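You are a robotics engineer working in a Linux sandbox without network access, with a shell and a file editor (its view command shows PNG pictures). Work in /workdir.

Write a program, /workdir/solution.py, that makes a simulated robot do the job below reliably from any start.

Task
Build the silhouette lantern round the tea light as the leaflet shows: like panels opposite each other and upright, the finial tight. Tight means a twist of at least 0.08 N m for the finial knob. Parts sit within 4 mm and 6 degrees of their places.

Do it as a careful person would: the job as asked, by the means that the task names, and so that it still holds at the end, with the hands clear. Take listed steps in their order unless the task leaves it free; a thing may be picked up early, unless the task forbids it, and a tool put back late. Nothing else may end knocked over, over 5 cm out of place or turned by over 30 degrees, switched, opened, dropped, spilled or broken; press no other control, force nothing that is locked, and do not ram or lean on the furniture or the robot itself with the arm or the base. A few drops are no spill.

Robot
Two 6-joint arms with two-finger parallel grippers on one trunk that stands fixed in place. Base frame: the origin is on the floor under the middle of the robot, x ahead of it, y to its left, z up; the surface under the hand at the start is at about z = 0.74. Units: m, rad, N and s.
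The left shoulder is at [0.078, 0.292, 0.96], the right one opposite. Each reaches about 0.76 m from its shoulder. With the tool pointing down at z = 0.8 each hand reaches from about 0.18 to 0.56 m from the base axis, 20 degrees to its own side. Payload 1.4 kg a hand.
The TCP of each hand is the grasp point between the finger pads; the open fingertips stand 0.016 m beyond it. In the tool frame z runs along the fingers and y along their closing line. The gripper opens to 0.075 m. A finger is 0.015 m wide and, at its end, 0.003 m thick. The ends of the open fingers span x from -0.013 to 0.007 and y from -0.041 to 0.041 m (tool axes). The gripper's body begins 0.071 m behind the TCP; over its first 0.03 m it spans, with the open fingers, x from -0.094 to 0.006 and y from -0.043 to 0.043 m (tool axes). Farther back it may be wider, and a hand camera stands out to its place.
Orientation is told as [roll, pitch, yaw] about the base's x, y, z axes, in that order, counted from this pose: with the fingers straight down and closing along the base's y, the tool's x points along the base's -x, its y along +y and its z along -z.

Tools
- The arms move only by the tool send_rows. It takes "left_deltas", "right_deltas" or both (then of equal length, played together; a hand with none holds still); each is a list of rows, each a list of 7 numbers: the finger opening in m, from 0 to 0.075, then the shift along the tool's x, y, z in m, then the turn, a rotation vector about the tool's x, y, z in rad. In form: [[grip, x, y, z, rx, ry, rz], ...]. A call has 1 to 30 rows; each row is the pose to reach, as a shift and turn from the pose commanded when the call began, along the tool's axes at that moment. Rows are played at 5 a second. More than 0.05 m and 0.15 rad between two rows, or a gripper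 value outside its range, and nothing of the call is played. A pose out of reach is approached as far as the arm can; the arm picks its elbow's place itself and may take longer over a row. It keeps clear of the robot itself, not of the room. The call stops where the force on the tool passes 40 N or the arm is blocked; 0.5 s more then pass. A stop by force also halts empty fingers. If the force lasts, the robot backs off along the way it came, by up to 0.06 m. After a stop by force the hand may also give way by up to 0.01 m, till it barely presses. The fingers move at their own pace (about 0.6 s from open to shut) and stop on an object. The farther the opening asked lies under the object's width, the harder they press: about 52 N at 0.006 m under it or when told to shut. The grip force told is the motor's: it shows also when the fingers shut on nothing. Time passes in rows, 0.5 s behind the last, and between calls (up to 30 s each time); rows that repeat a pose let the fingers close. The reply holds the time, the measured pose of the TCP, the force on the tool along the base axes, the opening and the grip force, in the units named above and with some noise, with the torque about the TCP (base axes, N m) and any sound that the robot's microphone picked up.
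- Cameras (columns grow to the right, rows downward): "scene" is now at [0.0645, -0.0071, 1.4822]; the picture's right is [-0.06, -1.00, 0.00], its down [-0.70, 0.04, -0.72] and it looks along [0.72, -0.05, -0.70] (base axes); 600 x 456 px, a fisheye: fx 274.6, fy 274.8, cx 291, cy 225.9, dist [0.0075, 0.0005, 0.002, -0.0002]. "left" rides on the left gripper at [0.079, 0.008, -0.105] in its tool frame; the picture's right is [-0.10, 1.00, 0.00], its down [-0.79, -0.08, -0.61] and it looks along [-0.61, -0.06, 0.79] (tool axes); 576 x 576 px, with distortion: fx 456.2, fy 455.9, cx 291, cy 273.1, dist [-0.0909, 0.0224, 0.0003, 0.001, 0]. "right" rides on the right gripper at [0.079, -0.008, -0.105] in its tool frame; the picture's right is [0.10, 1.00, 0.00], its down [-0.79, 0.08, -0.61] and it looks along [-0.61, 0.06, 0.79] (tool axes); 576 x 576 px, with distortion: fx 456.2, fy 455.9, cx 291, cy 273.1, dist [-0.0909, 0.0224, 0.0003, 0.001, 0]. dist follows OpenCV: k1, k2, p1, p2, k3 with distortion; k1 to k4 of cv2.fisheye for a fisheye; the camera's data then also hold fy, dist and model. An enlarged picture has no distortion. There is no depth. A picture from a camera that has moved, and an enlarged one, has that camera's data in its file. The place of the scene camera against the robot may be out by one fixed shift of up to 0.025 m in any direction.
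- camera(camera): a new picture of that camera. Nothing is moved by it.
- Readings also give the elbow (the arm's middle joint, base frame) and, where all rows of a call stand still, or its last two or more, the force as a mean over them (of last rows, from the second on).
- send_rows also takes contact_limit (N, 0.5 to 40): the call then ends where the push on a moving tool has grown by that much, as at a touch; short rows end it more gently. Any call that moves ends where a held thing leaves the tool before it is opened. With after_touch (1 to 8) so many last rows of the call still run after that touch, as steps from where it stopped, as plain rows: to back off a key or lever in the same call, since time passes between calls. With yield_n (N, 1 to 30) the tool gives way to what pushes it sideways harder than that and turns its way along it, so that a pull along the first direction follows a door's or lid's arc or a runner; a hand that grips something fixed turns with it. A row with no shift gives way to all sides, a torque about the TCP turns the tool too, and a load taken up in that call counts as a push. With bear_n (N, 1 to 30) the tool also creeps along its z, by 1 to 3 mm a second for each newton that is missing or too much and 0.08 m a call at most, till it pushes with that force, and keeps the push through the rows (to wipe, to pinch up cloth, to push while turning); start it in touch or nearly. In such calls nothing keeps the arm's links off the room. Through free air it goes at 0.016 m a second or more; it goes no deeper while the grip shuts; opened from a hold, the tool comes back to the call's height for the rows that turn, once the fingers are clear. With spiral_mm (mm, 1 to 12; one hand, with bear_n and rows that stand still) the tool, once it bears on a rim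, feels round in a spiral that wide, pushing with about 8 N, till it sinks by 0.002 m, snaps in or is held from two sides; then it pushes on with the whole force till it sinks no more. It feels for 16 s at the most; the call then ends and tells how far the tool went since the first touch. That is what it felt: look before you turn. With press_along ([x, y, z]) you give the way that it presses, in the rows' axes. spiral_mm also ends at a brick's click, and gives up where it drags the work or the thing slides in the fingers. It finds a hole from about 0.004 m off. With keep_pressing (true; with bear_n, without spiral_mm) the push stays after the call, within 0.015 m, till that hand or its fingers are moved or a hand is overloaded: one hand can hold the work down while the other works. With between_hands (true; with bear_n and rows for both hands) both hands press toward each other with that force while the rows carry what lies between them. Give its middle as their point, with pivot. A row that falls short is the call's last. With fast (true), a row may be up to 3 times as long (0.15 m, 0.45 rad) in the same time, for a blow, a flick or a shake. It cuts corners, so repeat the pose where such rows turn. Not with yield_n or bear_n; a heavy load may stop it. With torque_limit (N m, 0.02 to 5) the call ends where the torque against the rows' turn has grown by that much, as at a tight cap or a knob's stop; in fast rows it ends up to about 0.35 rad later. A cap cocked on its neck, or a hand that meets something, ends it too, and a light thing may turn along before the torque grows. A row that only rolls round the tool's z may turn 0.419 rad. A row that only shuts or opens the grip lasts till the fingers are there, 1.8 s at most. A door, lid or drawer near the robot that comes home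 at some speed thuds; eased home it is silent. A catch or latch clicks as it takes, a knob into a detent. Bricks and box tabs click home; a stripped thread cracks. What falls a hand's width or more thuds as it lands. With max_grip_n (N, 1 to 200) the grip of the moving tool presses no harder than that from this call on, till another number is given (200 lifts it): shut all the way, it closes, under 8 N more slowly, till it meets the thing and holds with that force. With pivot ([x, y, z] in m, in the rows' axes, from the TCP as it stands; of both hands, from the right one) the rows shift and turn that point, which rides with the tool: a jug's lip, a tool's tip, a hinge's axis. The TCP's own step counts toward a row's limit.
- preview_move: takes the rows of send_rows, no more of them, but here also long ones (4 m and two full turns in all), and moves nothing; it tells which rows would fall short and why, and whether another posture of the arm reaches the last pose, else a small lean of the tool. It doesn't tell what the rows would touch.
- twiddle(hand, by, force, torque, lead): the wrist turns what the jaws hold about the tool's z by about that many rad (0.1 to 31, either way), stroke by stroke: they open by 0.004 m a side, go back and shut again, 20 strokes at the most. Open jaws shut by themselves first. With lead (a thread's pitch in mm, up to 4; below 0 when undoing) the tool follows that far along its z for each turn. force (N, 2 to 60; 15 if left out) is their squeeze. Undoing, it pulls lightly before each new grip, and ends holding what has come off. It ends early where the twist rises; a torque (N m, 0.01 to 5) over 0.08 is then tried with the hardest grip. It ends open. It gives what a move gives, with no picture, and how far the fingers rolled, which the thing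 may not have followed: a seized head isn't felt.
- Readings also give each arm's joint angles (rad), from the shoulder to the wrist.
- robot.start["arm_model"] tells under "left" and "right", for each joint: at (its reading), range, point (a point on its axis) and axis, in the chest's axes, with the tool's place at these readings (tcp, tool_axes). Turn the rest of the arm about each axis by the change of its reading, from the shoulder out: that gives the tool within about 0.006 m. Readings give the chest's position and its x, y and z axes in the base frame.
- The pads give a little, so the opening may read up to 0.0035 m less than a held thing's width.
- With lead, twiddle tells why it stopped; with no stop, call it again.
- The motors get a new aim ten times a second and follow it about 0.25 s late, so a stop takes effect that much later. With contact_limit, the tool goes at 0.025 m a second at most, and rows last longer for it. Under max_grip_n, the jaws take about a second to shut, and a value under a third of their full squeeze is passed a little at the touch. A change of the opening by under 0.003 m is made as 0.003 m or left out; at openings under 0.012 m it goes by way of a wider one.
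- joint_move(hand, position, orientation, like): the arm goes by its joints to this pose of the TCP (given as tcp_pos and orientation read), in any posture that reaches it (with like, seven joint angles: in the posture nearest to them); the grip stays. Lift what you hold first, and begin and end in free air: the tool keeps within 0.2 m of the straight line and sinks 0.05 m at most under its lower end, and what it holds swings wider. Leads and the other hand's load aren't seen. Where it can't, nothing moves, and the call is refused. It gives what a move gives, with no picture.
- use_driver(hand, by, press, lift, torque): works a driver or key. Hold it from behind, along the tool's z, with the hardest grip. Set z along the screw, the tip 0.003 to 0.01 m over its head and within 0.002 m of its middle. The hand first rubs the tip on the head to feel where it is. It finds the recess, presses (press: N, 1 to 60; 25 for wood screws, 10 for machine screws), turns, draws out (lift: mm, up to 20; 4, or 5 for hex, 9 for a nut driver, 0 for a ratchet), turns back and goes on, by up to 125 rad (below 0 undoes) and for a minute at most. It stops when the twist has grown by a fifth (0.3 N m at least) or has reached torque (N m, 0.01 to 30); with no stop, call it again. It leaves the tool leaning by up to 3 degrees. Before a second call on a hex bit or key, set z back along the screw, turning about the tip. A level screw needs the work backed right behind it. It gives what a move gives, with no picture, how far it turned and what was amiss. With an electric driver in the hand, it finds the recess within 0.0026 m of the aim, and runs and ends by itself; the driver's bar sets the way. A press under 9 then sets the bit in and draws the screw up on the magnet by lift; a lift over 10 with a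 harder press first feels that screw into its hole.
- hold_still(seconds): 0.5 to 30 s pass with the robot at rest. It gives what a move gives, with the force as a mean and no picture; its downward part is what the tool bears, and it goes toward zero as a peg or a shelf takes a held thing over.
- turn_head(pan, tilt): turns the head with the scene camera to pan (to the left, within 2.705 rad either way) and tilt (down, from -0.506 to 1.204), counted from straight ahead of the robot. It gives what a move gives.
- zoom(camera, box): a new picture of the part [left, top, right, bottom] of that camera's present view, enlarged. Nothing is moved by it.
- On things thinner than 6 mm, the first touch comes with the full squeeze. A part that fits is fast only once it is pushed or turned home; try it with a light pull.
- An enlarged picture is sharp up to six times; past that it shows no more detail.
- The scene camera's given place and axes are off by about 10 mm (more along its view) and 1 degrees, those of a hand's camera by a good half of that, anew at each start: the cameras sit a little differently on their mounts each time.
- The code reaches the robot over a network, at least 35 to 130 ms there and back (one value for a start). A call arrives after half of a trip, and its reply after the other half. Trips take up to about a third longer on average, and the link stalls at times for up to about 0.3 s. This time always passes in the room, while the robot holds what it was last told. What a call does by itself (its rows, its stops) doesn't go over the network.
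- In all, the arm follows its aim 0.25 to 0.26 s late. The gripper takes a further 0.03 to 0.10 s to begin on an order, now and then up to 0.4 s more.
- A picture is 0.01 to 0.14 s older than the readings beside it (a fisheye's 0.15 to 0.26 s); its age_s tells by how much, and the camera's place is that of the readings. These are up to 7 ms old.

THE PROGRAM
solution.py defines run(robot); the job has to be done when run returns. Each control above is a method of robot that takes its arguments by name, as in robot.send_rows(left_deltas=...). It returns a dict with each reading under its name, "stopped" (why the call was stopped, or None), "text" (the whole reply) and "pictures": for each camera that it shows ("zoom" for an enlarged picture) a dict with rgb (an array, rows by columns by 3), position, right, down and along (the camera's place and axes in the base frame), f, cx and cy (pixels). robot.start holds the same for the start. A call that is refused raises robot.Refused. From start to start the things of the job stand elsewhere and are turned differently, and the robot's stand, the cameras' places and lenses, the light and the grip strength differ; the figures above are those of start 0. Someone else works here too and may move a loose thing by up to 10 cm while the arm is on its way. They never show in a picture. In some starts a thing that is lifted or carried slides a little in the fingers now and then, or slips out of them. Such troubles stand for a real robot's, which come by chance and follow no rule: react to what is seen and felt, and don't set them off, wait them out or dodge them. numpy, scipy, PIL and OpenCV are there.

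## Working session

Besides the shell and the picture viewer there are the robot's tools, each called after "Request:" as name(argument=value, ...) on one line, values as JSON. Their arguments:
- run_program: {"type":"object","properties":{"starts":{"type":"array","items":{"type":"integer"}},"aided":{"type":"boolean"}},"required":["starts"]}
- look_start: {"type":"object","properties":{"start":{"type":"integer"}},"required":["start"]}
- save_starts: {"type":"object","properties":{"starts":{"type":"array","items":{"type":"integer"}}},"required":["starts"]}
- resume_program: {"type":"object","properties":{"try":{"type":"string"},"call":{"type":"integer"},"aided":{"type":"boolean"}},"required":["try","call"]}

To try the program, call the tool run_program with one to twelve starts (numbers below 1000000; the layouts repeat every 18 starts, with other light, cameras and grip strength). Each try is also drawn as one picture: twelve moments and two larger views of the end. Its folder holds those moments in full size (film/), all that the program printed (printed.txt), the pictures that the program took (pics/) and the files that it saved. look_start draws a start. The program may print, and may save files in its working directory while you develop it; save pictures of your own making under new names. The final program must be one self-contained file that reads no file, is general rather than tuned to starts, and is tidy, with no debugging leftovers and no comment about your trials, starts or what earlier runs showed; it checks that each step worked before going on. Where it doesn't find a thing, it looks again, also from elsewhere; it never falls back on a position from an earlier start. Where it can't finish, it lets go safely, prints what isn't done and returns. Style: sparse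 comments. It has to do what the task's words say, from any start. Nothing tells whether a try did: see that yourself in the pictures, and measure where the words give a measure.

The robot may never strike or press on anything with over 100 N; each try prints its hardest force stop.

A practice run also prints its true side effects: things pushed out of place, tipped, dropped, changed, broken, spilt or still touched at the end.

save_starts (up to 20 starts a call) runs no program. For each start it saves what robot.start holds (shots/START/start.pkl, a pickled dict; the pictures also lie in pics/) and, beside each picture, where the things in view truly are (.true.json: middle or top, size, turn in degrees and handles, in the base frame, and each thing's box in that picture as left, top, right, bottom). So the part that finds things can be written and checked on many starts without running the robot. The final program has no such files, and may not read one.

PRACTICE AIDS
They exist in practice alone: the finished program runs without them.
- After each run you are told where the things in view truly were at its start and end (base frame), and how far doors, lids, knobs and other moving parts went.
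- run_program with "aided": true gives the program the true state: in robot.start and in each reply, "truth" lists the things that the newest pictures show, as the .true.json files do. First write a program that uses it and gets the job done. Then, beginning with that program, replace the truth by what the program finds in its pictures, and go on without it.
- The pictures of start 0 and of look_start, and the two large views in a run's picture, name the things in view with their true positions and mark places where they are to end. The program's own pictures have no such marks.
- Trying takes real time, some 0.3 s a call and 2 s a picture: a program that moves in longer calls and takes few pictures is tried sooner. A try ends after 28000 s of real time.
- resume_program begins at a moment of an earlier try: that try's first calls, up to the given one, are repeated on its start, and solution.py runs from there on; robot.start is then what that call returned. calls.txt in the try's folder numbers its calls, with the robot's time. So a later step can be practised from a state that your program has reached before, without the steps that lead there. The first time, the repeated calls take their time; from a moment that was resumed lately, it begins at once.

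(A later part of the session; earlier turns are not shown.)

```bash
cd /workdir && cat src/h_bench.py
```

```text
# ---------------------------------------------------------------- looking and moving

def note(*words):
    pass


class Bench:
    def __init__(self, robot):
        self.robot = robot
        self.arms = left, right = Arm(robot, "left"), Arm(robot, "right")
        left.twin, right.twin = right, left
        self.things, self.trunk = [], Frame(np.eye(4), shape=TRUNK)
        self.base = self.head = self.area = self.rack = None
        self.picks = []

    def bodies(self):
        return self.things + [arm.hand for arm in self.arms] + [self.trunk]

    def known(self):
        """The bodies that may hide a part."""
        return [b for b in self.bodies() if b.shape not in (BOARD, LEAFLET)]

    def room(self, arm):
        return Room(arm, self.bodies(), arm.twin)

    def beside(self, arm):
        """The room that the other arm leaves, now and in the poses that it is about to take."""
        other = arm.twin
        room = Room(arm, [], other)
        for q in other.errand:
            room.add_arm(other, q)
        return room

    def set_errand(self, arm, poses):
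        arm.twin.errand, arm.errand = [], [q for q in map(arm.joints, poses) if q is not None]

    def travel(self, arm, q):
        if q is None:
            raise Failed("a pose is out of reach")
        if np.abs(q - arm.q).max() < 0.01:
            return
        room = self.room(arm)
        way = room.route(arm.q, q) or room.route(arm.q, q, 0.012)
        if way is None:
            raise Failed("no clear way for the %s arm" % arm.name)
        path = np.vstack([room.steps(a, b) for a, b in zip([arm.q] + way, way)])
        keep = sorted({0, *range(1, len(path), 2), *range(max(len(path) - 3, 0), len(path))})
        if np.abs(q - arm.q).max() > 0.4:
            arm.patch = np.eye(4)
        if not arm.follow(list(path[keep])):
            raise Failed("the %s arm was stopped on its way" % arm.name)

    def park(self, arm):
        self.travel(arm, arm.home)

    def go(self, arm, T):
        """Takes the hand to a pose, after the other arm has made way if it has to."""
        q = arm.joints(T)
        if q is not None and (self.beside(arm).clearance(q) < 0.015 or self.room(arm).route(arm.q, q) is None):
            with suppress(Failed):
                self.park(arm.twin)
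        self.travel(arm, q)

    def measure(self, views, free, reach, fixed=()):
        """Fits the frames in free, each within its spread, to the edges of those and the fixed bodies."""
        for frame, spread in free.items():
            frame.spread = np.asarray(spread, float) * MM
        shown = [b for b in [*free, *fixed] if b.shape and len(b.shape.edges)]
        fit(views, self.known(), reach, [(v, b) for v in views for b in shown])
        for frame in free:
            frame.spread = None
        return min(b.support for b in shown)

    def anchor(self, arm, reach=0.012, spread=(10, 10, 10, 30, 30, 30)):
        """Finds the hand's true pose from the base in its picture."""
        view = arm.view(corners_of(self.base), reach + 0.004)
        if self.measure([view], {arm.hand: spread}, reach, [self.base]) < 0.5:
            arm.note(arm.reply)
            return False
        arm.learn(self.base.support > 0.8 and self.base.shares[view][1] > 90)
        return True

    def gauge(self, arm):
        """Measures the first joint's backlash: how far the hand stays behind on turning to and fro."""
        lags = []
        for way in (1, -1):
            arm.follow([arm.q + way * k * np.eye(6)[0] for k in (0.02, 0.035, 0.04)])
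            expected = arm.modelled(arm.q, arm.errors)
            view = arm.view(corners_of(self.base), 0.012)
            if self.measure([view], {arm.hand: [3, 3, 3, 10, 10, 10]}, 0.008, [self.base]) > 0.7:
                seen = apply(expected @ inv(arm.hand.T), self.base.T[:3, 3]) - arm.points[0]
                lags.append(np.arctan2(seen[1], seen[0]) * arm.axes[0, 2])
        arm.lash = np.clip((lags[0] - lags[1]) / 2, 0, 0.012) if len(lags) == 2 else 0.003
        arm.sightings, arm.bearing = [], np.inf
        arm.note(arm.reply)
        self.anchor(arm)

    def lookouts(self, arm, point, distances, clear=0.035, count=400):
        """Clear joint positions from which the hand's camera has a point in view."""
        room, rng, found = self.room(arm), np.random.default_rng(0), []
        bearing = np.arctan2(*(point - arm.points[0])[1::-1])
        for _ in range(count):
            yaw, lean, roll, up, aside = rng.uniform([-70, -10, -15, 18, -14], [70, 60, 15, 32, 14]) * DEG
            R = upright(bearing + yaw, lean) @ turn(roll * EX)
            sight = unit(np.array([-np.tan(up), np.tan(aside), 1]))
            q = arm.joints(pose(point - R @ (arm.eye.T[:3, 3] + rng.uniform(*distances) * sight), R), margin=0.08)
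            if q is not None and room.clearance(q) > clear:
                found.append(q)
        return found

    def unseen(self, arm, q, points, owner=None):
        """The share of these points that the hand's camera would miss from there."""
        hand = Frame(arm.tool(q), shape=arm.hand.shape)
        eye = hand.T @ arm.eye.T
        P = apply(inv(eye), points)
        missed = np.abs(P[:, :2]).max(1) > 0.56 * P[:, 2]
        for body in self.bodies():
            if body is not owner and body.shape is not BOARD:
                missed |= ray_hits(eye[:3, 3], points, hand if body is arm.hand else body, 0) < 0.97
        return missed.mean()

    def marks(self):
        return apply(self.base.T, np.r_[CORNERS, 1.5 * np.array(CORNERS)] + 2 * MM * EZ)

    def tune(self, arm):
        """Learns how the arm's readings are off, from looks at the base in widely different postures."""
        point, visited = self.base.T[:3, 3], [arm.q]
        for _ in range(10):
            first = not arm.sightings
            found = [q for q in self.lookouts(arm, point, (0.22, 0.42), 0.049 if len(arm.sightings) < 2 else 0.035)
                     if unit(apply(arm.tool(q), arm.eye.T[:3, 3]) - point)[2] > 0.48
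                     and min(np.abs(q - v).max() for v in visited) > 0.1 and self.unseen(arm, q, self.marks()) < 0.2]
            if len(arm.sightings) >= 6 or not found:
                break
            if first:
                visited.append(max(found, key=lambda q: arm.tool(q)[2, 3] + 0.3 * min(arm.leeway(q), 0.3)))
            else:
                visited.append(max(found, key=lambda q: min(np.linalg.norm(q - v) for v in visited[1:])))
            try:
                self.travel(arm, visited[-1])
            except Failed:
                continue
            if self.anchor(arm, *((0.06, (25, 25, 25, 80, 80, 80)) if first else (0.02,))) and first:
                self.gauge(arm)
        self.park(arm)
        if len(arm.sightings) < 3:
            raise Failed("the %s hand's camera doesn't find the base" % arm.name)

    def watch(self, worker, points, tried=()):
        """Brings the other hand's camera to where it sees these points across the worker's own view."""
        arm, middle = worker.twin, points.mean(0)
        room = self.beside(arm)
        own = unit((middle - worker.eye.world()[:3, 3]) * [1, 1, 0])
        if arm.grip < OPEN:
            arm.set_grip(OPEN)

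        def fault(q):
            way = middle - apply(arm.tool(q), arm.eye.T[:3, 3])
            return (self.unseen(arm, q, points) + 0.7 * self.unseen(arm, q, self.marks()) + 0.5 * np.linalg.norm(way)
                    + 0.5 * (unit(way * [1, 1, 0]) @ own) ** 2 + 0.3 * abs(unit(way)[2] + 0.5)
                    + 300 * max(0, 0.05 - room.distance(placed(arm.hand.shape, arm.tool(q)) + limbs(arm, q))) ** 2
                    + sum(np.abs(q - t).max() < 0.4 for t in tried))

        found = self.lookouts(arm, (middle + self.base.T[:3, 3]) / 2, (0.26, 0.46), count=600)
        for cost, q in sorted((fault(q), tuple(q)) for q in found)[:6]:
            if fault(arm.q) < cost + 0.12:
                return
            try:
                self.travel(arm, np.array(q))
            except Failed:
                continue
            self.anchor(arm)
            note("watch", len(found), cost, self.base.support)
            return
        raise Failed("no place to watch from")

    def locate(self, arm, view, body, reach):
        """Finds the hand's pose from a body in its picture, if enough of that shows."""
        before = arm.hand.T
        for wider, support, hits in ((1, 0.5, 20), (4, 0.65, 70)):
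            spread = wider * np.array([3, 3, 3, 8, 8, 8])
            if self.measure([view], {arm.hand: spread}, wider * reach, [body]) > support and body.shares[view][0] > hits:
                return True
            arm.hand.T = before
        return False

    def look(self, points, free=None, held=None):
        """Pictures of both hands: finds the hands from the base, then the free bodies and the held part."""
        free = {**{arm.hand: [1, 1, 1, 3, 3, 3] for arm in self.arms}, **(free or {})}
        shots = {arm.view(np.r_[corners_of(self.base)[1::2], points], 0.008): arm for arm in self.arms}
        views, sure = list(shots), [view for view, arm in shots.items() if self.locate(arm, view, self.base, 0.005)]
        if not sure:
            raise Failed("the base isn't where it was")
        for body in [b for b in free if b.shape in SWAYS and b.seat is not None]:
            body.T = body.seat
            body.T = inv(body.parent.world()) @ seek(sure, body, self.known(), body.world() @ SWAYS[body.shape])[0]
            if body.shape is ROOF:
                self.measure(sure, {body: free[body]}, 0.002)
                sure += [view for view, arm in shots.items() if view not in sure and self.locate(arm, view, body, 0.008)]
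        if held:
            free[held] = held.kind.play / 2
        self.measure(views, free, 0.0025, [self.base])
        if held:
            self.follow_slip(views, free, held)
        for arm in self.arms:
            arm.learn(False)

    def follow_slip(self, views, free, held):
        """Takes the held part to have slid, or its hand to be elsewhere, where that suits the pictures better."""
        hand, bodies = held.parent, self.known()
        pairs = [(v, b) for v in views for b in (held, self.base) if b.shares.get(v, (0, 0))[1] > 15]
        watcher, = [v for v in views if v.eye.parent is not hand]
        hits, count = held.shares.get(watcher, (0, 0))

        def state():
            score = np.mean([seek([v], b, bodies, b.world()[None])[1] for v, b in pairs]) if pairs else 0
            return score, [(b, b.T, b.support) for b in free]

        def restore(frames):
            for body, T, support in frames:
                body.T, body.support = T, support

        def slid(slips):
            hold = pose(inv(held.T)[:3, 3] * [1, 0, 1])
            found, score = seek(views, held, bodies, held.world() @ hold @ slips @ inv(hold))
            if np.abs(gap(held.world(), found)[:3]).max() < 2 * MM or score < seek(views, held, bodies, held.world()[None])[1] - 0.02:
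                return False
            held.T = inv(hand.T) @ found
            self.measure(views, free, 0.002, [self.base])
            return True

        def strayed(shifts):
            axes = pose(R=watcher.eye.world()[:3, :3])
            hand.T = seek([watcher], held, bodies, axes @ shifts @ inv(axes) @ held.world())[0] @ inv(held.T)
            self.measure(views, {**free, hand: [3, 3, 3, 6, 6, 6]}, 0.003, [self.base])
            return True

        score, first = state()
        best = score + 0.015, first
        for guess, ways, wanted in ((slid, SLIPS[0], True), (strayed, STRAYS, hits < 0.6 * count), (slid, SLIPS[1], held.support < 0.6)):
            restore(first)
            if wanted and guess(ways):
                note("slid?", guess.__name__, score, state()[0], gap(first[list(free).index(hand)][1], hand.T)[:3] * 1000, twist_of(inv(first[list(free).index(held)][1]) @ held.T) * 1000)
                best = max(best, state(), key=lambda s: s[0])
        restore(best[1])

    def open_room(self, arm, part):
        return Room(arm, [b for b in self.things if b is not part and b.shape not in (BOARD, HOLES)] + [self.trunk])

    def best_use(self, room, part, grip, uses):
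        costs = [(room.troubles([P @ grip for P in use[0]], part.kind.free), use) for use in uses]
        return min(costs, key=lambda t: t[0])

    def plan(self, part, uses, arms):
        """The least awkward arm, turn of the part, grip and use, or None; a use has poses that the part is to take."""
        best, kind = (np.inf, None), part.kind
        for arm in arms:
            room = self.open_room(arm, part)
            for first, grip in sorted(kind.holds, key=lambda g: g[0]):
                if first >= best[0]:
                    break
                take = put = np.inf, None
                for R in kind.turns:
                    T = part.T @ R @ grip
                    reach = np.linalg.norm(T[:3, 3] - arm.points[1])
                    if reach < 0.66 and abs(T[2, 1]) < 0.7 and off_the_board(T, kind.wide):
                        poses = [nudged(T, h * EZ) for h in np.linspace(0.006 * part.lying, part.headroom(T), 3)]
                        tried = sum(a is arm and np.linalg.norm(gap(P, T) * LEVER) < 0.03 for a, P in self.picks)
                        cost = 3 * reach + 20 * T[2, 1] ** 2 + tried + room.troubles(poses, kind.wide)
                        take = min(take, (cost, R), key=lambda t: t[0])
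                if first + take[0] < best[0]:
                    put = self.best_use(room, part, grip, uses)
                if first + take[0] + put[0] < best[0]:
                    best = first + take[0] + put[0], (arm, take[1], grip, put[1])
        return best[1]
```

```bash
cd /workdir && cat src/h_survey.py src/h_tumble.py
```

```text
# ---------------------------------------------------------------- finding the kit with the scene camera

def panorama(robot, f=1250.0):
    """One sharp pinhole picture of the work area, put together from enlarged parts."""
    lens = robot.camera(camera="scene")["pictures"]["scene"]
    eye = told_pose(lens)
    P = apply(inv(eye), box((150, 720), (-540, 540), (750,)))
    low, high = (P[:, :2] / P[:, 2:]).min(0), (P[:, :2] / P[:, 2:]).max(0)
    rgb = np.zeros((*((high - low) * f).astype(int)[::-1], 3), np.uint8)
    for rows in np.array_split(np.arange(rgb.shape[0]), 2):
        for columns in np.array_split(np.arange(rgb.shape[1]), 4):
            xy = np.stack(np.meshgrid(columns, rows), -1) / f + low
            rim = xy[::len(rows) // 2 - 1, ::len(columns) // 2 - 1].reshape(-1, 2)
            corners = framing(lens, eye, apply(eye, np.c_[rim, np.ones(len(rim))]), 0.008)
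            tile = robot.zoom(camera="scene", box=corners)["pictures"]["zoom"]
            at = [xy[..., 1] * tile["f"] + tile["cy"], xy[..., 0] * tile["f"] + tile["cx"]]
            for k in range(3):
                rgb[rows[:, None], columns, k] = ndi.map_coordinates(tile["rgb"][..., k], at, order=1, mode="nearest")
    return dict(tile, rgb=rgb, f=f, cx=-low[0] * f, cy=-low[1] * f)


@lru_cache(3)
def colour_masks(view):
    r, g, b = np.moveaxis(view.soft ** 2, -1, 0)
    red, blue = r / g, b / g
    green = (red < 0.86) & (g > 24)
    level = np.median(g[green]) if green.mean() > 0.02 else 0.6 * np.median(g)
    plain, warm = (np.abs(red - 1.03) < 0.16) & (blue > 0.75), (red > 0.8) & (blue < 0.4)
    black = np.maximum(r, g) < 0.4 * level
    return {"green": green, "grey": plain & (g > 0.5 * level), "white": plain & (g > 1.3 * level), "black": black,
            "paper": plain & (g > 1.6 * level), "lit": ~black, "warm": warm, "copper": red > 1.6, "rosy": red > 1.3,
            "brass": warm & (np.abs(red - 1.32) < 0.3)}


def rim_of(mask):
    """Pixels on the outline of the mask's largest patch."""
    labels, count = ndi.label(ndi.binary_opening(mask, iterations=2))
    if count == 0:
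        return np.zeros((0, 2))
    patch = ndi.binary_fill_holes(labels == 1 + np.bincount(labels.ravel())[1:].argmax())
    return np.argwhere(patch & ~ndi.binary_erosion(patch))[:, ::-1].astype(float)


def ground(view, uv, height):
    origin, rays = view.eye.world()[:3, 3], view.rays(uv)
    return origin + rays * (height - origin[2]) / rays[..., 2:]


def find_board(view):
    """The board's pose. The view's camera is set right so that the board lies level."""
    rim, told = rim_of(colour_masks(view)["green"])[::8], view.eye.T
    if len(rim) < 100:
        return None
    rim = rim[(np.c_[rim, np.ones(len(rim))] @ ConvexHull(rim).equations.T).max(1) > -6]
    middle = np.mean(np.percentile(ground(view, rim, BOARD_TOP), [2, 98], axis=0), 0)

    def board(x):
        return pose(middle + [x[6], x[7], 0], turn(x[8] * EZ))

    def misses(x):
        view.eye.T = nudged(told, x[:6])
        beyond = (np.abs(apply(inv(board(x)), ground(view, rim, BOARD_TOP))[:, :2]) - BOARD_HALF).max(1)
        return np.r_[beyond / MM, x[:6] / 0.015, x[8] / 0.01]

    x = np.zeros(9)
    for scale in (3, 1):
        x = least_squares(misses, x, loss="cauchy", f_scale=scale, x_scale=0.01).x
    return board(x) if (np.abs(misses(x)) < 2).mean() > 0.7 else None


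def find_leaflet(view, board):
    """The leaflet stands behind the board: a slab that leans back from its white front edge."""
    white = colour_masks(view)["white"].copy()
    uv = np.argwhere(white)
    P = apply(inv(board), ground(view, uv[:, ::-1], TABLE_TOP))
    white[tuple(uv[(P[:, 0] < BOARD_HALF[0]) | (np.abs(P[:, 1]) > BOARD_HALF[1] + 0.05)].T)] = False
    rim = ground(view, rim_of(ndi.binary_closing(white, iterations=3)), TABLE_TOP)
    if len(rim) < 300:
        return Frame(board @ pose([0.19, 0, 0], turn(15 * DEG * EY)), shape=LEAFLET)
    hull = rim[ConvexHull(rim[:, :2]).vertices]
    a, b = max(zip(hull, np.roll(hull, -1, 0)), key=lambda edge: edge[0][1] - edge[1][1])
    R = turn(np.arctan2(b[0] - a[0], a[1] - b[1]) * EZ)
    along = (rim - a) @ R[:, 1]
    return Frame(pose(a + R[:, 1] * (along.min() + along.max()) / 2, R @ turn(15 * DEG * EY)), shape=LEAFLET)


def covered(view, bodies):
    mask = Image.new("1", tuple(view.size))
    for body in bodies:
        for piece in body.shape.pieces:
            P = apply(body.world(), piece)
            uv = view.pixels(P[apply(inv(view.eye.world()), P)[:, 2] > 0.02])
            if len(uv) > 2:
                ImageDraw.Draw(mask).polygon([tuple(p) for p in uv[ConvexHull(uv, qhull_options="QJ").vertices]], 1)
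    return np.array(mask)


def colour_share(view, mask, look, points):
    uv = view.pixels(points)
    at = np.clip(uv.astype(int), 0, view.size - 1)
    return np.minimum((mask[at[..., 1], at[..., 0]] * view.holds(uv, 0)).mean(-1) / look[2], 1)


def within(area, spots):
    """Which spots lie on or round the board, and before the leaflet."""
    on, behind = (apply(inv(T), spots) for T in area)
    return (np.abs(on[..., :2]) < BOARD_HALF + 0.12).all(-1) & ((behind[..., 0] < -0.01) | (np.abs(behind[..., 1]) > 0.24))


def likely_poses(view, masks, looks, rest, area, count=10):
    """Where on and round the board the colours suit a thing that rests in this way."""
    xs, ys = (span(half + 0.11, 0.004) for half in BOARD_HALF)
    spots = apply(area[0], np.stack(np.meshgrid(xs, ys, [0], indexing="ij"), -1)[:, :, 0])
    yaws, shares, found = np.arange(0, max(rest.period, 1e-6), 3 * rest.step), [], []
    for yaw in yaws:
        share = within(area, spots)
        for look in looks:
            share = share * colour_share(view, masks[look[0]], look, spots[:, :, None] + apply(rest.T, look[1]) @ turn(yaw * EZ).T)
        shares.append(ndi.gaussian_filter(share, 0.7))
    shares = np.array(shares)
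    while len(found) < count and shares.max() > 0.35:
        k, i, j = np.unravel_index(shares.argmax(), shares.shape)
        found.append(pose(spots[i, j], turn(yaws[k] * EZ)))
        shares[max(k - 1, 0):k + 2, np.linalg.norm(spots - spots[i, j], axis=-1) < 0.014] = 0
    return found


def in_sight(view, points, body, bodies):
    origin = view.eye.world()[:3, 3]
    free = [ray_hits(origin, points, b, 2 * MM) > 1 for b in bodies if body not in b.chain()]
    return np.all(free + [view.holds(view.pixels(points))], 0)


def likeness(view, body, bodies):
    """How well a body that has just been fitted shows in colours and edges, from 0 to 1."""
    look = LOOKS[body.shape][0]
    points = apply(body.world(), look[1])
    shown = in_sight(view, points, body, bodies)
    share = colour_share(view, colour_masks(view)[look[0]], look, points[shown]) if shown.mean() > 0.25 else 0
    hits, seen = body.shares.get(view, (0, 0))
    return share ** 0.5 * (seek([view], body, bodies, body.world()[None], 1.2)[1] * seen + hits) / (2 * seen + 24)


def search(view, body, area, known):
    """Moves the body to where it shows best among the known bodies; says whether that is well enough."""
    explained, best = covered(view, [b for b in known if body not in b.chain()]), (0.43, body.T, False)
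    masks = {name: np.where(explained, 0.2 + 0.1 * mask, mask) for name, mask in colour_masks(view).items()}
    shifts = grid(span(0.009, 0.0015), span(0.009, 0.0015), [0], [0], [0], [0])
    for rest in RESTS[body.shape]:
        bodies = known + [body] + [Frame(np.eye(4), parent=body, shape=stand) for stand in [rest.stand] if stand]
        for spot in likely_poses(view, masks, LOOKS[body.shape], rest, area):
            trials = []
            for yaw in span(min(4 * rest.step, rest.period / 2), rest.step):
                body.T = spot @ pose(R=turn(yaw * EZ)) @ rest.T
                trials.append(seek([view], body, bodies, shifts @ body.T, 1.2))
            body.T, body.spread = max(trials, key=lambda t: t[1])[0], rest.spread * MM
            fit([view], bodies, 0.002, [(view, body)])
            body.spread = None
            best = max(best, (likeness(view, body, bodies), body.T, True), key=lambda t: t[0])
    body.quality, body.T, found = best
    return found


def figure_of(views, panel, bodies):
    """How well the better of the figures matches a panel's pattern of paper and metal, and its name."""
    cells, scores = box(range(-24, 25, 2), (0,), range(16, 78, 2)), dict.fromkeys(FIGURES, 0)
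    for view in views:
        shown = cells[in_sight(view, apply(panel.world(), cells), panel, bodies)]
        if len(shown) > 100:
            blue = view.colours(view.pixels(apply(panel.world(), shown)))[:, 2]
            x, _, z = np.rint(np.abs(shown) / MM).astype(int).T
            for name, corners in FIGURES.items():
                paper = Image.new("L", (30, 86), 1)
                ImageDraw.Draw(paper).polygon(corners, 0)
                paper = np.array(paper)[z, x]
                scores[name] += ((paper - paper.mean()) * (blue - blue.mean())).sum() / (blue.std() + 0.01)
    return max((score, name) for name, score in scores.items())


class Surveyor(Bench):
    def parts(self, name):
        return [b for b in self.things if isinstance(b, Part) and b.name == name]

    def overview(self):
        for arm in self.arms:
            self.travel(arm, arm.wide)
            arm.jump(arm.wide)
        return View(panorama(self.robot), self.head)

    def find_more(self, view, name):
        while len(self.parts(name)) < KINDS[name].count:
            part = Part(name, np.eye(4))
            if not search(view, part, self.area, self.known()):
                break
            part.figure = figure_of([view], part, self.known())[1] if name == "panel" else None
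            note("found", name, part.figure, part.quality, gap(self.base.T, part.T) * 1000)
            self.things.append(part)

    def first_survey(self):
        """Sets up the world from the scene camera: the board, the leaflet, the base and the parts in their stands."""
        for arm in self.arms:
            arm.jump(arm.wide)
        self.base = Frame(np.eye(4), shape=BASE)
        for pan, tilt in ((0, 1.1), (0, 1.0), (0.25, 1.1), (-0.25, 1.1)):
            self.robot.turn_head(pan=pan, tilt=tilt)
            view = View(panorama(self.robot))
            board = find_board(view)
            if board is not None:
                leaflet = find_leaflet(view, board)
                self.head, self.area = view.eye, (board, leaflet.T)
                if search(view, self.base, self.area, self.known()):
                    break
        else:
            raise Failed("the base isn't to be seen")
        self.base.T = squared(self.base.T, np.eye(4), 4)
        self.things = [self.base, Frame(np.eye(4), parent=self.base, shape=HOLES), Frame(board, shape=BOARD), leaflet]
        note("base", self.base.quality, twist_of(self.base.T) * 1000, "leaflet", gap(self.base.T, leaflet.T) * 1000)
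        for name in ("roof", "post", "panel"):
            self.find_more(view, name)
        self.things += [Frame(pose(p.T[:3, 3], level_axes(p.T)), shape=HOLDER) for p in self.parts("panel")]
        feet = np.array([post.T[:3, 3] for post in self.parts("post")])
        if len(feet) > 1:
            along = np.linalg.svd(feet - feet.mean(0))[2][0]
            self.rack = pose(feet.mean(0), turn(np.arctan2(-along[0], along[1]) * EZ))
            self.things.append(Frame(self.rack, shape=RACK))
        self.find_parts(view)

    def find_parts(self, view):
        for name in ("roof", "post", "panel", "tea light", "finial"):
            self.find_more(view, name)
        for post in self.parts("post"):
            if post.parent is None and self.rack is not None and abs(apply(inv(self.rack), post.T[:3, 3])[0]) < 0.006:
                post.T = pose(post.T[:3, 3], self.rack[:3, :3])

    def survey(self):
        """Finds the base and the standing parts anew. Those that weren't there before are in doubt."""
        view, before = self.overview(), self.base.T
        old = [b for b in self.things if isinstance(b, Part) and not b.parent]
        self.things = [b for b in self.things if b not in old]
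        search(view, self.base, self.area, [b for b in self.known() if b is not self.base])
        self.base.T = squared(self.base.T, before, 4)
        note("base moved", self.base.quality, gap(before, self.base.T) * 1000)
        if np.abs(gap(before, self.base.T) * [1, 1, 0, 0, 0, 0.05]).max() < 2 * MM:
            self.base.T = before
        self.find_parts(view)
        for part in self.things:
            if isinstance(part, Part) and not part.parent:
                part.doubtful = not any(p.name == part.name and p.stands and not p.doubtful
                                        and np.linalg.norm(gap(p.T, part.T)[:3]) < 0.008 for p in old)


# ---------------------------------------------------------------- finding parts that have fallen

def colour_odds(view, shape, known):
    """Where a shape's colour shows; in doubt where a known body may hide it."""
    tall = [b for b in known if b.shape not in (BASE, RACK, HOLDER)]
    shown = np.maximum(colour_masks(view)[FALLEN[shape][0]], 0.3 * covered(view, known))
    return np.where(ndi.binary_dilation(covered(view, tall), iterations=3), 0.2, shown)


def tumble(views, shape, known, spots):
    """The pose, of any tilt, at which a shape shows best near these spots of the first view, and its merit.
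    Many guesses improve at random, and the worst give way to the best. A guess is a turn, a centre,
    and by how much the first and the last view disagree."""
    corners, rng = np.vstack(shape.pieces), np.random.default_rng()
    middle, size = (corners.min(0) + corners.max(0)) / 2, np.ptp(corners, axis=0)
    look, ways = FALLEN[shape], [view.eye.world()[:3, 3] - spots.mean(0) for view in views]
    masks, apart = [colour_odds(view, shape, known) for view in views], np.cross(unit(ways[0]), unit(ways[-1])) / 2
    E = outline(corners, DARK * shape.black, step=5 * MM) if shape in (FINIAL, POST) else shape.edges[::2]

    def rated(R, x, soft):
        poses = np.tile(np.eye(4), (len(x), 1, 1))
        poses[:, :3, :3], poses[:, :3, 3] = R, x[:, :3] - R @ middle
        height = (corners @ R[:, 2].T).min(0) + poses[:, 2, 3] - TABLE_TOP
        odds = np.minimum(height, 0) / 0.01 - (x[:, 2] - BOARD_TOP) / 0.25 - (x[:, 3] / 0.025) ** 2 + 0.08 * R[:, 2, 2] ** 3
        merit, edges = np.exp(odds), []
        for view, mask, way, side in zip(views, masks, ways, (1, -1)):
            shifted = poses.copy()
            shifted[:, :3, 3] += side * x[:, 3:] * apart
            share = colour_share(view, mask, look, look[1] @ R.transpose(0, 2, 1) + shifted[:, None, :3, 3])
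            facing = np.minimum(np.linalg.norm(unit(way) @ R * size.min() / size, axis=1) + 0.15, 1)
            merit *= ((0.1 + share) * facing) ** (1 / len(views))
            blur = round(soft * MM * view.f / np.linalg.norm(way) + 0.2)
            edges.append(outline_scores(view, E, shifted, blur) if soft else 1)
        return R, x, poses, merit * np.mean(edges, 0)

    count = 30000
    centres = spots[rng.integers(len(spots), size=count)]
    rays = views[0].eye.world()[:3, 3] - centres
    centres += rays / rays[:, 2:] * (rng.random((count, 1)) ** 2 * 0.14 - 0.015) + rng.normal(size=(count, 3)) * size.max() / 6
    R = Rotation.from_quat(rng.normal(size=(count, 4)) * np.where(rng.random((count, 1)) < 0.2, [0.1, 0.1, 1, 1], 1))
    R, x, poses, merit = rated(R.as_matrix(), np.c_[centres, np.zeros(count)], 0)
    for soft, count in ((0, 600), (2.5, 300), (2.5, 100), (1.3, 40), (0.6, 15)):
        keep = np.repeat(np.argsort(-merit)[:count], 600 // count)
        R, x, poses, merit = rated(R[keep], x[keep], soft)
        for _ in range(15):
            step = rng.normal(size=(600, 7)) * 10 ** rng.uniform(-1.2, 0, (600, 1)) * (rng.random((600, 7)) < 0.6)
            new = rated(R @ Rotation.from_rotvec(0.3 * step[:, 4:]).as_matrix(), x + 0.007 * step[:, :4], soft)
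            better = new[3] > merit
            for old, value in zip((R, x, poses, merit), new):
                old[better] = value[better]
    return poses[merit.argmax()], merit.max()


def search_fallen(view, body, area, known):
    """Like search, for a part that may lie in any way."""
    known = known + [Frame(area[1] @ pose(-8 * MM * EX), shape=LEAFLET), Frame(pose(0.07 * EX), shape=TRUNK)]
    uv = np.argwhere(ndi.binary_opening(colour_odds(view, body.shape, known) > 0.5, iterations=3))[:, ::-1]
    spots = ground(view, uv, BOARD_TOP + 0.01)
    spots = spots[within(area, spots)]
    if len(spots) < 40:
        return False
    body.T, merit = tumble([view], body.shape, known, spots)
    note("tumbled", body.name, merit, corners_of(body).mean(0) * 1000, body.T[2, 2])
    return merit > 0.2


def tenon_sign(views, post, bodies):
    """How plainly the post's grooves end where its foot is taken to be; middling if that is hidden."""
    signs = []
    for view in views:
        side = unit(np.cross(apply(inv(post.world()), view.eye.world()[:3, 3]), EZ))
        strips = np.linspace(-5, 5, 21)[:, None, None] * side + np.r_[5:15, 26:36][:, None] * EZ
        points = apply(post.world(), strips * MM)
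        if in_sight(view, points.reshape(-1, 3), post, bodies).all():
            tones = view.colours(view.pixels(points)).mean(-1)
            change = tones[:, 10:].mean(1) - tones[:, :10].mean(1)
            signs.append(np.abs(change - np.median(change)).mean() / np.median(tones))
    return min(signs, default=0.045)


def settle(views, part, bodies):
    """Decides what a part's outline leaves open: which end is its top, its figure, and its turn about its axis."""
    if part.shape in (POST, PANEL):
        ends, signs = [part.T, part.T @ pose(part.height * EZ, turn(np.pi * EY))], []
        for part.T in ends:
            signs.append(figure_of(views, part, bodies) if part.shape is PANEL else (tenon_sign(views, part, bodies), None))
        note("ends", signs)
        best = max((0, 1), key=lambda k: ends[k][2, 2] if abs(part.T[2, 2]) > 0.95 else signs[k][0])
        part.T, part.figure = ends[best], signs[best][1]
    part.lying = part.T[2, 2] < 0.7 and part.name in LYING
    if part.lying:
        up = part.T[2, :2] * [part.shape is not PANEL, 1]
        part.T = part.T @ pose(R=turn(np.arctan2(-up[0], up[1]) * EZ))


class Finder(Surveyor):
    def two_views(self, part):
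        """Close pictures of a part from two sides."""
        point, views, ways = corners_of(part).mean(0), [], []
        points = point + (corners_of(part) - point)[::1 + len(corners_of(part)) // 16] * 1.2 + 3 * MM * EZ
        places = [(self.unseen(arm, q, points, part), unit(point - apply(arm.tool(q), arm.eye.T[:3, 3])), arm, q)
                  for arm in self.arms for q in self.lookouts(arm, point, (0.23, 0.36))]
        for _ in range(min(5, len(places))):
            places.sort(key=lambda p: p[0] + abs(p[1][2] + 0.85) + 3 * sum(max(0, p[1] @ way - 0.75) for way in ways))
            _, way, arm, q = places.pop(0)
            with suppress(Failed):
                if not arm.load:
                    arm.set_grip(OPEN)
                self.go(arm, arm.tool(q))
                views.append(arm.view(point + box((-60, 60), (-60, 60), (-10, 20)), 0.015))
                self.locate(arm, views[-1], self.base, 0.005)
                views[-1].eye = Frame(arm.eye.world())
                ways.append(way)
            if len(views) == 2:
                return views
        raise Failed("no view of the " + part.name)

    def examine(self, part, known, again=True):
        """Finds how a part stands or lies; says whether it shows well. What shows only fairly is looked at again."""
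        views, guess, found = self.two_views(part), part.T, []
        tumbled = tumble(views, part.shape, known, corners_of(part).mean(0, keepdims=True))[0]
        eyes = [view.eye.T for view in views]
        for part.T, bonus in ((guess, 0.06 * part.stands), (tumbled, 0)):
            for view, T in zip(views, eyes):
                view.eye.T = T
            free = {view.eye: [2, 2, 0.5, 3, 3, 5] for view in views}
            free[part] = KINDS[part.name].slack if bonus else [3, 3, 3, 50, 50, 50]
            support = self.measure(views, free, 0.007 if bonus else 0.002)
            found.append((support + bonus, part.T, bonus > 0, [view.eye.T for view in views]))
        support, part.T, part.stands, eyes = max(found, key=lambda f: f[0])
        note("examined", part.name, [round(f[0], 2) for f in found], gap(self.base.T, part.T)[:3] * 1000, part.T[2, 2])
        if support < (0.75 if again else 0.55):
            if again and support > 0.35 and self.examine(part, known, False):
                return True
            part.T = guess
            return False
        for view, T in zip(views, eyes):
            view.eye.T = T
        settle(views, part, known)
        part.doubtful = False
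        return True

    def sweep(self):
        """Pictures of the whole board: from the head, and then piece by piece from the hands."""
        yield self.overview()
        for x, y in ((0.1, 0.22), (0.1, -0.22), (0.13, 0), (-0.1, 0.2), (-0.1, -0.2)):
            arm, point = self.arms[y < 0], apply(self.area[0], [x, y, 0])
            patch = point + box((-80, 0, 80), (-80, 0, 80), (20,))
            for q in sorted(self.lookouts(arm, point, (0.25, 0.4)), key=lambda q: self.unseen(arm, q, patch))[:1]:
                self.go(arm, arm.tool(q))
                view = arm.view(patch, 0.05)
                view.eye = Frame(arm.eye.world())
                yield view

    def gather(self, name):
        """Makes sure of all the parts of a kind: examines those in doubt and looks for those that are missing."""
        decoys = []

        def complete():
            for part in self.parts(name):
                if part.doubtful and not self.examine(part, [b for b in self.things if b in self.known() and b is not part]):
                    self.things.remove(part)
                    decoys.append(part)
            return len(self.parts(name)) == KINDS[name].count

        if complete():
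            return
        for view in self.sweep():
            known = self.known()
            for find in (search, search_fallen, search_fallen):
                part = Part(name, np.eye(4), stands=find is search, doubtful=True)
                if find(view, part, self.area, known + decoys + self.parts(name)):
                    self.things.append(part)
                    if complete():
                        return
        self.things += [part for part in decoys if part.stands][:KINDS[name].count - len(self.parts(name))]

    def loose(self, name, figure):
        """The parts of a kind that are yet to be fitted."""
        self.gather(name)
        found = [p for p in self.parts(name) if not p.fitted and p.figure == figure]
        if not found:
            raise Failed("the %s isn't to be seen" % name)
        return found
```

```bash
cd /workdir && cat src/i_carry.py src/j_run.py
```

```text
# ---------------------------------------------------------------- taking, handing over and setting down

class Handler(Finder):
    def spot(self, arm, part):
        """Finds a part from the hand that hovers over it or holds it."""
        view, before = arm.view(corners_of(part), 0.018), part.T
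        spread = part.kind.play if part.parent else part.kind.slack
        lines = [span(2.6 * s, step) if s > 2 * step else [0] for s, step in zip(spread * MM, (0.0012,) * 3 + (0.014,) * 3)]
        if part.kind is KINDS["panel"]:
            lines[0], lines[3] = span(0.006, 0.002), span(0.12, 0.02)
        part.T = before @ inv(part.world()) @ seek([view], part, self.known(), part.world() @ grid(*lines))[0]
        support = self.measure([view], {part: spread}, 0.002)
        note("spot", part.name, support, twist_of(inv(before) @ part.T) * 1000)
        if support < 0.45:
            part.T, part.doubtful = before, not part.parent
            raise Failed("the %s isn't where it was" % part.name)

    def take(self, part, uses):
        """Has a hand hold the part for one of its uses; tells the arm and that use's place."""
        if part.lying:
            self.right(part, uses)
        for arm in self.arms:
            if arm.load is part:
                poses, place = self.best_use(self.open_room(arm, part), part, inv(part.T), uses)[1]
                break
        else:
            part.T, part.parent, part.seat = part.world(), None, None
            plan = self.plan(part, uses, self.arms)
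            if plan is None:
                raise Failed("no way to take and place the " + part.name)
            arm, R, grip, (poses, place) = plan
            self.pick(part, arm, R, grip)
        self.set_errand(arm, [P @ inv(part.T) for P in poses])
        return arm, place

    def pick(self, part, arm, R, grip):
        part.T = part.T @ R
        self.picks.append((arm, part.T @ grip))
        arm.set_grip(part.kind.wide, max_grip_n=part.kind.force)
        above = part.headroom(part.T @ grip) * EZ
        self.go(arm, nudged(part.T @ grip, above))
        self.spot(arm, part)
        self.grasp(arm, part, part.kind, grip, above)
        arm.rise(part.kind.rise + 0.005)
        self.get_clear(arm, 2 * MM)

    def grasp(self, arm, part, kind, grip, above):
        """Comes down on a part from above, shuts the fingers on it and takes it for the hand's load."""
        goal = part.world() @ grip
        if arm.reach(nudged(goal, above), 2.5 * MM) > 7 * MM:
            raise Failed("the hand doesn't get over the " + part.name)
        there = arm.reach(goal, 1.5 * MM) < 7 * MM
        miss = twist_of(inv(arm.hand.T) @ goal)
        if there:
            arm.set_grip(0)
            arm.play([], rest=3)
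        note("take", arm.name, np.round(np.arcsin(grip[0, 2]) / DEG), miss * 1000, arm.width)
        if not there or not max(kind.width - 0.006, 0.0006) < arm.width < kind.width + 0.002:
            arm.set_grip(kind.wide)
            arm.slide(nudged(arm.hand.T, above))
            raise Failed("the fingers don't get hold of the " + part.name)
        part.T = twist(miss if part.shape is ROOF else miss * [1, 0, 1, 0, 1, 0]) @ inv(grip)
        part.parent, arm.load, arm.girth = arm.hand, part, kind.width

    def release(self, arm):
        arm.relax()
        part = arm.unload()
        arm.set_grip(part.kind.free)
        arm.rise(part.headroom(arm.hand.T))

    def get_clear(self, arm, margin=0.012):
        if arm.grip == 0 and not arm.load:
            arm.set_grip(min(arm.width + 0.015, OPEN))
        for _ in range(6):
            if self.room(arm).clearance(arm.q) < margin:
                arm.rise(0.02)

    def right(self, part, uses):
        """Takes a lying part from the side. A long one is handed to the other hand, which takes it from the top;
        a short one, or one that can't be handed over, is set down in the open."""
        holds = {arm: self.holds_for(arm, part, uses) if part.shape in (POST, PANEL) else [] for arm in self.arms}
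        if not part.parent:
            givers, anywhere = [arm for arm in self.arms if holds[arm.twin]], [([], None)]
            plan = self.plan(part, anywhere, givers) or self.plan(part, anywhere, self.arms)
            if plan is None:
                self.draw_out(part)
                raise Failed("the %s lay where it couldn't be taken" % part.name)
            self.pick(part, *plan[:3])
        giver, = [arm for arm in self.arms if arm.load is part]
        self.spot(giver, part)
        meeting = self.meeting(giver, holds[giver.twin])
        if meeting is None:
            self.set_down(giver)
            raise Failed("the %s is to be taken anew" % part.name)
        self.hand_over(giver, *meeting)

    def plan_drawing(self, part):
        """An arm, its pose on a lying part and a level shift that brings the part into the open."""
        rng, best, corners = np.random.default_rng(), (np.inf, None), np.vstack(part.shape.pieces)
        rooms, shifts = [self.open_room(arm, part) for arm in self.arms], []
        for angle, length in product(span(np.pi, np.pi / 12), (0.05, 0.08)):
            shift = length * turn(angle * EZ)[0]
            clear = [rooms[0].distance(placed(part.shape, nudged(part.T, k * shift))) for k in np.linspace(0, 1, 5)]
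            if min(clear) > min(clear[0], 0.004) - 2 * MM:
                stray = np.abs(apply(inv(self.area[0]), corners_of(part).mean(0) + shift)[:2]) - BOARD_HALF
                shifts.append((100 * (0.05 - clear[-1]) + 10 * length + 30 * max(stray.max(), 0), shift))
        for _ in range(3000 * bool(shifts)):
            room, (cost, shift) = rooms[rng.integers(2)], shifts[rng.integers(len(shifts))]
            along, yaw, lean, roll = rng.uniform([0.1, -2, -0.3, -0.5], [0.9, 2, 0.9, 0.5])
            point = apply(part.T, [0, corners[:, 1].max(), along * part.height])
            R, lever = upright(yaw, lean) @ turn(roll * EX), point - corners_of(part).mean(0)
            T = pose(point - R @ max(FINGERTIPS, key=lambda tip: -R[2] @ tip), R)
            cost += lean ** 2 + roll ** 2 + 30 * np.linalg.norm(lever) - 30 * lever @ unit(shift)
            if cost < best[0] and off_the_board(T, 0):
                cost += room.troubles([nudged(T, d) for d in (0.04 * EZ, 0.004 * EZ, shift / 2, shift)], 0)
                best = min(best, (cost, (room.arm, inv(part.T) @ T, shift)), key=lambda b: b[0])
        note("draw", best[0], best[1] and (best[1][0].name, best[1][1][:3, 2:].T, best[1][2]))
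        return best[1]

    def draw_out(self, part):
        """Draws a lying part along the board, under the shut fingertips."""
        plan = self.plan_drawing(part)
        if plan:
            arm, hold, shift = plan
            arm.set_grip(0, max_grip_n=10)
            self.go(arm, nudged(part.T @ hold, 0.04 * EZ))
            self.spot(arm, part)
            T, part.doubtful = part.T @ hold, True
            if arm.reach(nudged(T, 0.01 * EZ), 1.5 * MM) < 7 * MM:
                arm.press(between(arm.hand.T, T, 5), ANY, -4 * EZ, ANY)
                arm.press(between(T, nudged(T, shift), 12), ANY, unit(shift) - 4 * EZ, -4 * EZ)
            arm.rise(0.04)

    def holds_for(self, arm, part, uses):
        """The best few grips from the top with which an arm could fit a part, and their costs."""
        room, stand_in = self.open_room(arm, part), Part(part.name, part.T)
        holds = [(cost + self.best_use(room, stand_in, grip, uses)[0], grip) for cost, grip in stand_in.kind.holds]
        return sorted((hold for hold in holds if hold[0] < np.inf), key=lambda hold: hold[0])[:8]

    def meeting(self, giver, holds):
        """Joint positions of the giver, a turn of its load and the other hand's grip, at which both are at ease."""
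        part, taker, rng = giver.load, giver.twin, np.random.default_rng()
        kind, best = KINDS[part.name], (np.inf, None)
        own, room = Room(giver, self.things + [self.trunk]), self.open_room(taker, part)
        for _ in range(500 * bool(holds)):
            x, y, z, yaw, lean, roll = rng.uniform([0.25, -0.1, 0.88, -2, 0, -0.8], [0.45, 0.15, 1.05, 0.3, 1.4, 0.8])
            T = pose([x, y * giver.side, z], upright(yaw * giver.side, lean) @ turn(roll * EX))
            q = giver.joints(T, margin=0.15)
            if q is None or own.clearance(q) < 0.035:
                continue
            P, near = T @ part.T, Room(taker, [Frame(T, shape=giver.hand.shape)])
            for (cost, grip), R in product(holds, kind.turns):
                H, cost = P @ R @ grip, cost + own.trouble(T, giver.width)
                if cost < best[0] and H[:3, 2] @ unit(H[:3, 3] - taker.points[1]) > 0.2:
                    cost += room.troubles([H, nudged(H, 0.06 * P[:3, 2])], kind.wide)
                    apart = near.clearance(taker.joints(H), kind.wide) if cost < best[0] else 0
                    if apart > 0.012 and cost + 0.06 / apart < best[0]:
                        best = cost + 0.06 / apart, (q, R, grip)
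        note("meeting", best[0], best[1] and giver.tool(best[1][0])[:3, 2:].T)
        return best[1]

    def hand_over(self, giver, q, R, grip):
        part, taker = giver.load, giver.twin
        kind, wide = KINDS[part.name], part.kind.wide
        self.park(taker)
        self.travel(giver, q)
        with suppress(Failed):
            self.spot(giver, part)
        grip, up = R @ grip, part.world()[:3, 2]
        above = part.headroom(part.world() @ grip, up) * up
        taker.set_grip(kind.wide, max_grip_n=kind.force)
        self.travel(taker, taker.joints(nudged(part.world() @ grip, above)))
        for _ in range(2):
            taker.reach(nudged(part.world() @ grip, above), 2.5 * MM)
            if not self.locate(taker, taker.view(corners_of(part), 0.018), part, 0.008):
                raise Failed("the %s isn't seen in the other hand" % part.name)
            note("meet", part.support, gap(taker.tool(taker.q), taker.hand.T) * 1000)
            taker.learn(False)
        self.grasp(taker, part, kind, grip, above)
        part.T, part.lying, giver.load = part.T @ R, False, None
        giver.set_grip(wide)
        giver.slide(giver.hand.T @ pose(-0.04 * EZ))
        self.park(giver)

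    def set_down(self, arm):
        """Sets the load down on a free spot of the board: a short part as upright as can be, a long one
        flat and pointing ahead."""
        part, rng, best = arm.load, np.random.default_rng(), (np.inf, None)
        room, corners = self.open_room(arm, part), np.vstack(part.shape.pieces)
        for _ in range(4000):
            x, y, yaw, lean = rng.uniform([*(0.04 - BOARD_HALF), -2, -0.6], [*(BOARD_HALF - 0.04), 2, 0.9])
            P = pose(R=upright(yaw, lean)) @ part.T
            P[:3, 3] = apply(self.area[0], [x, y, -(corners @ P[2, :3]).min()]) - P[:3, :3] @ corners.mean(0) * [1, 1, 0]
            tilt, T = np.arccos(P[2, 2].clip(-1, 1)), P @ inv(part.T)
            if part.shape in (POST, PANEL):
                fault = abs(P[2, 2]) + 0.2 * (1 - P[0, 2])
            else:
                fault = tilt if tilt < 0.45 else 1.3 + abs(P[2, 2]) + 0.3 * P[0, 2]
            cost = 10 * fault + 5 * abs(P[1, 3]) + 20 * max(0, 0.17 - np.linalg.norm(gap(P, self.base.T)[:2]))
            if cost < best[0] and off_the_board(T, part.kind.free):
                cost += 0.03 / max(room.distance(placed(part.shape, P)) - 0.01, 1e-6)
                if cost < best[0]:
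                    best = min(best, (cost + room.troubles([T, nudged(T, 0.05 * EZ)], part.kind.free), P), key=lambda b: b[0])
        if best[0] > 100:
            raise Failed("no place to set the %s down" % part.name)
        note("set down", best[0], best[1][:3, 3] * 1000, best[1][:3, 2])
        self.go(arm, nudged(best[1], 0.05 * EZ) @ inv(part.T))
        arm.push(nudged(best[1], -2 * MM * EZ), 10, ANY, -EZ, ANY)
        self.release(arm)


# ---------------------------------------------------------------- the job

class Step:
    def __init__(self, name, fit, *place, figure=None):
        self.name, self.fit, self.place, self.figure = name, fit, place, figure
        self.part, self.failures = None, 0

    def __str__(self):
        return "%s %s" % (self.figure, self.name) if self.figure else self.name


class Job(Fitter):
    def __init__(self, robot):
        super().__init__(robot)
        self.steps = [Step("tea light", self.fit_light),
                      *(Step("post", self.fit_post, corner) for corner in CORNERS),
                      *(Step("panel", self.fit_panel, side, figure="fir") for side in (EX, -EX)),
                      *(Step("panel", self.fit_panel, side, figure="butterfly") for side in (EY, -EY)),
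                      Step("roof", self.fit_roof), Step("finial", self.fit_finial)]

    def pending(self):
        return [step for step in self.steps if step.part is None or not step.part.fitted]

    def prepare(self):
        self.first_survey()
        for arm in self.arms:
            self.park(arm)
            if not arm.calibrate():
                self.travel(arm, arm.wide)
                if not arm.calibrate():
                    raise Failed("the %s hand's camera doesn't show its fingers" % arm.name)
        for arm in self.arms:
            self.tune(arm)
            note("tuned", len(arm.sightings), arm.lash, arm.errors * 1000)
        self.trunk.T = pose(np.mean([arm.errors[6:9] for arm in self.arms], 0))

    def attempt(self, step):
        """Fits the part in the hand, else one that has fallen, as long as there is hope for that, else the next in line."""
        def order(part):
            x, y, _ = part.world()[:3, 3] - self.base.T[:3, 3]
            return part.parent is None, part.stands == (step.failures < 6), -y if step.name == "post" else -x

        for arm in self.arms:
            if arm.load and (arm.load.name != step.name or step.failures == 5):
                self.set_down(arm)
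        part = min(self.loose(step.name, step.figure), key=order)
        step.fit(part, *step.place)
        step.part, self.picks = part, []

    def recover(self):
        for arm in self.arms:
            self.get_clear(arm)
        self.survey()

    def build(self):
        troubled = False
        while self.pending():
            step = self.pending()[0]
            try:
                if troubled:
                    self.recover()
                self.attempt(step)
                troubled = False
            except (Failed, self.robot.Refused) as trouble:
                note("TROUBLE", str(trouble))
                troubled, step.failures = True, step.failures + 1
                if step.failures == 9:
                    raise

    def leave(self):
        """Sets down what the hands hold and takes them away from the work."""
        for arm in self.arms:
            for action in (self.get_clear, self.set_down) * bool(arm.load) + (self.get_clear, self.park):
                try:
                    action(arm)
                except (Failed, self.robot.Refused) as trouble:
                    print("The %s arm: %s." % (arm.name, trouble))


def run(robot):
    job = Job(robot)
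    try:
        job.prepare()
        job.build()
    except (Failed, robot.Refused) as trouble:
        print("Stopped: %s. Not fitted: %s." % (trouble, ", ".join(map(str, job.pending()))))
    job.leave()
```

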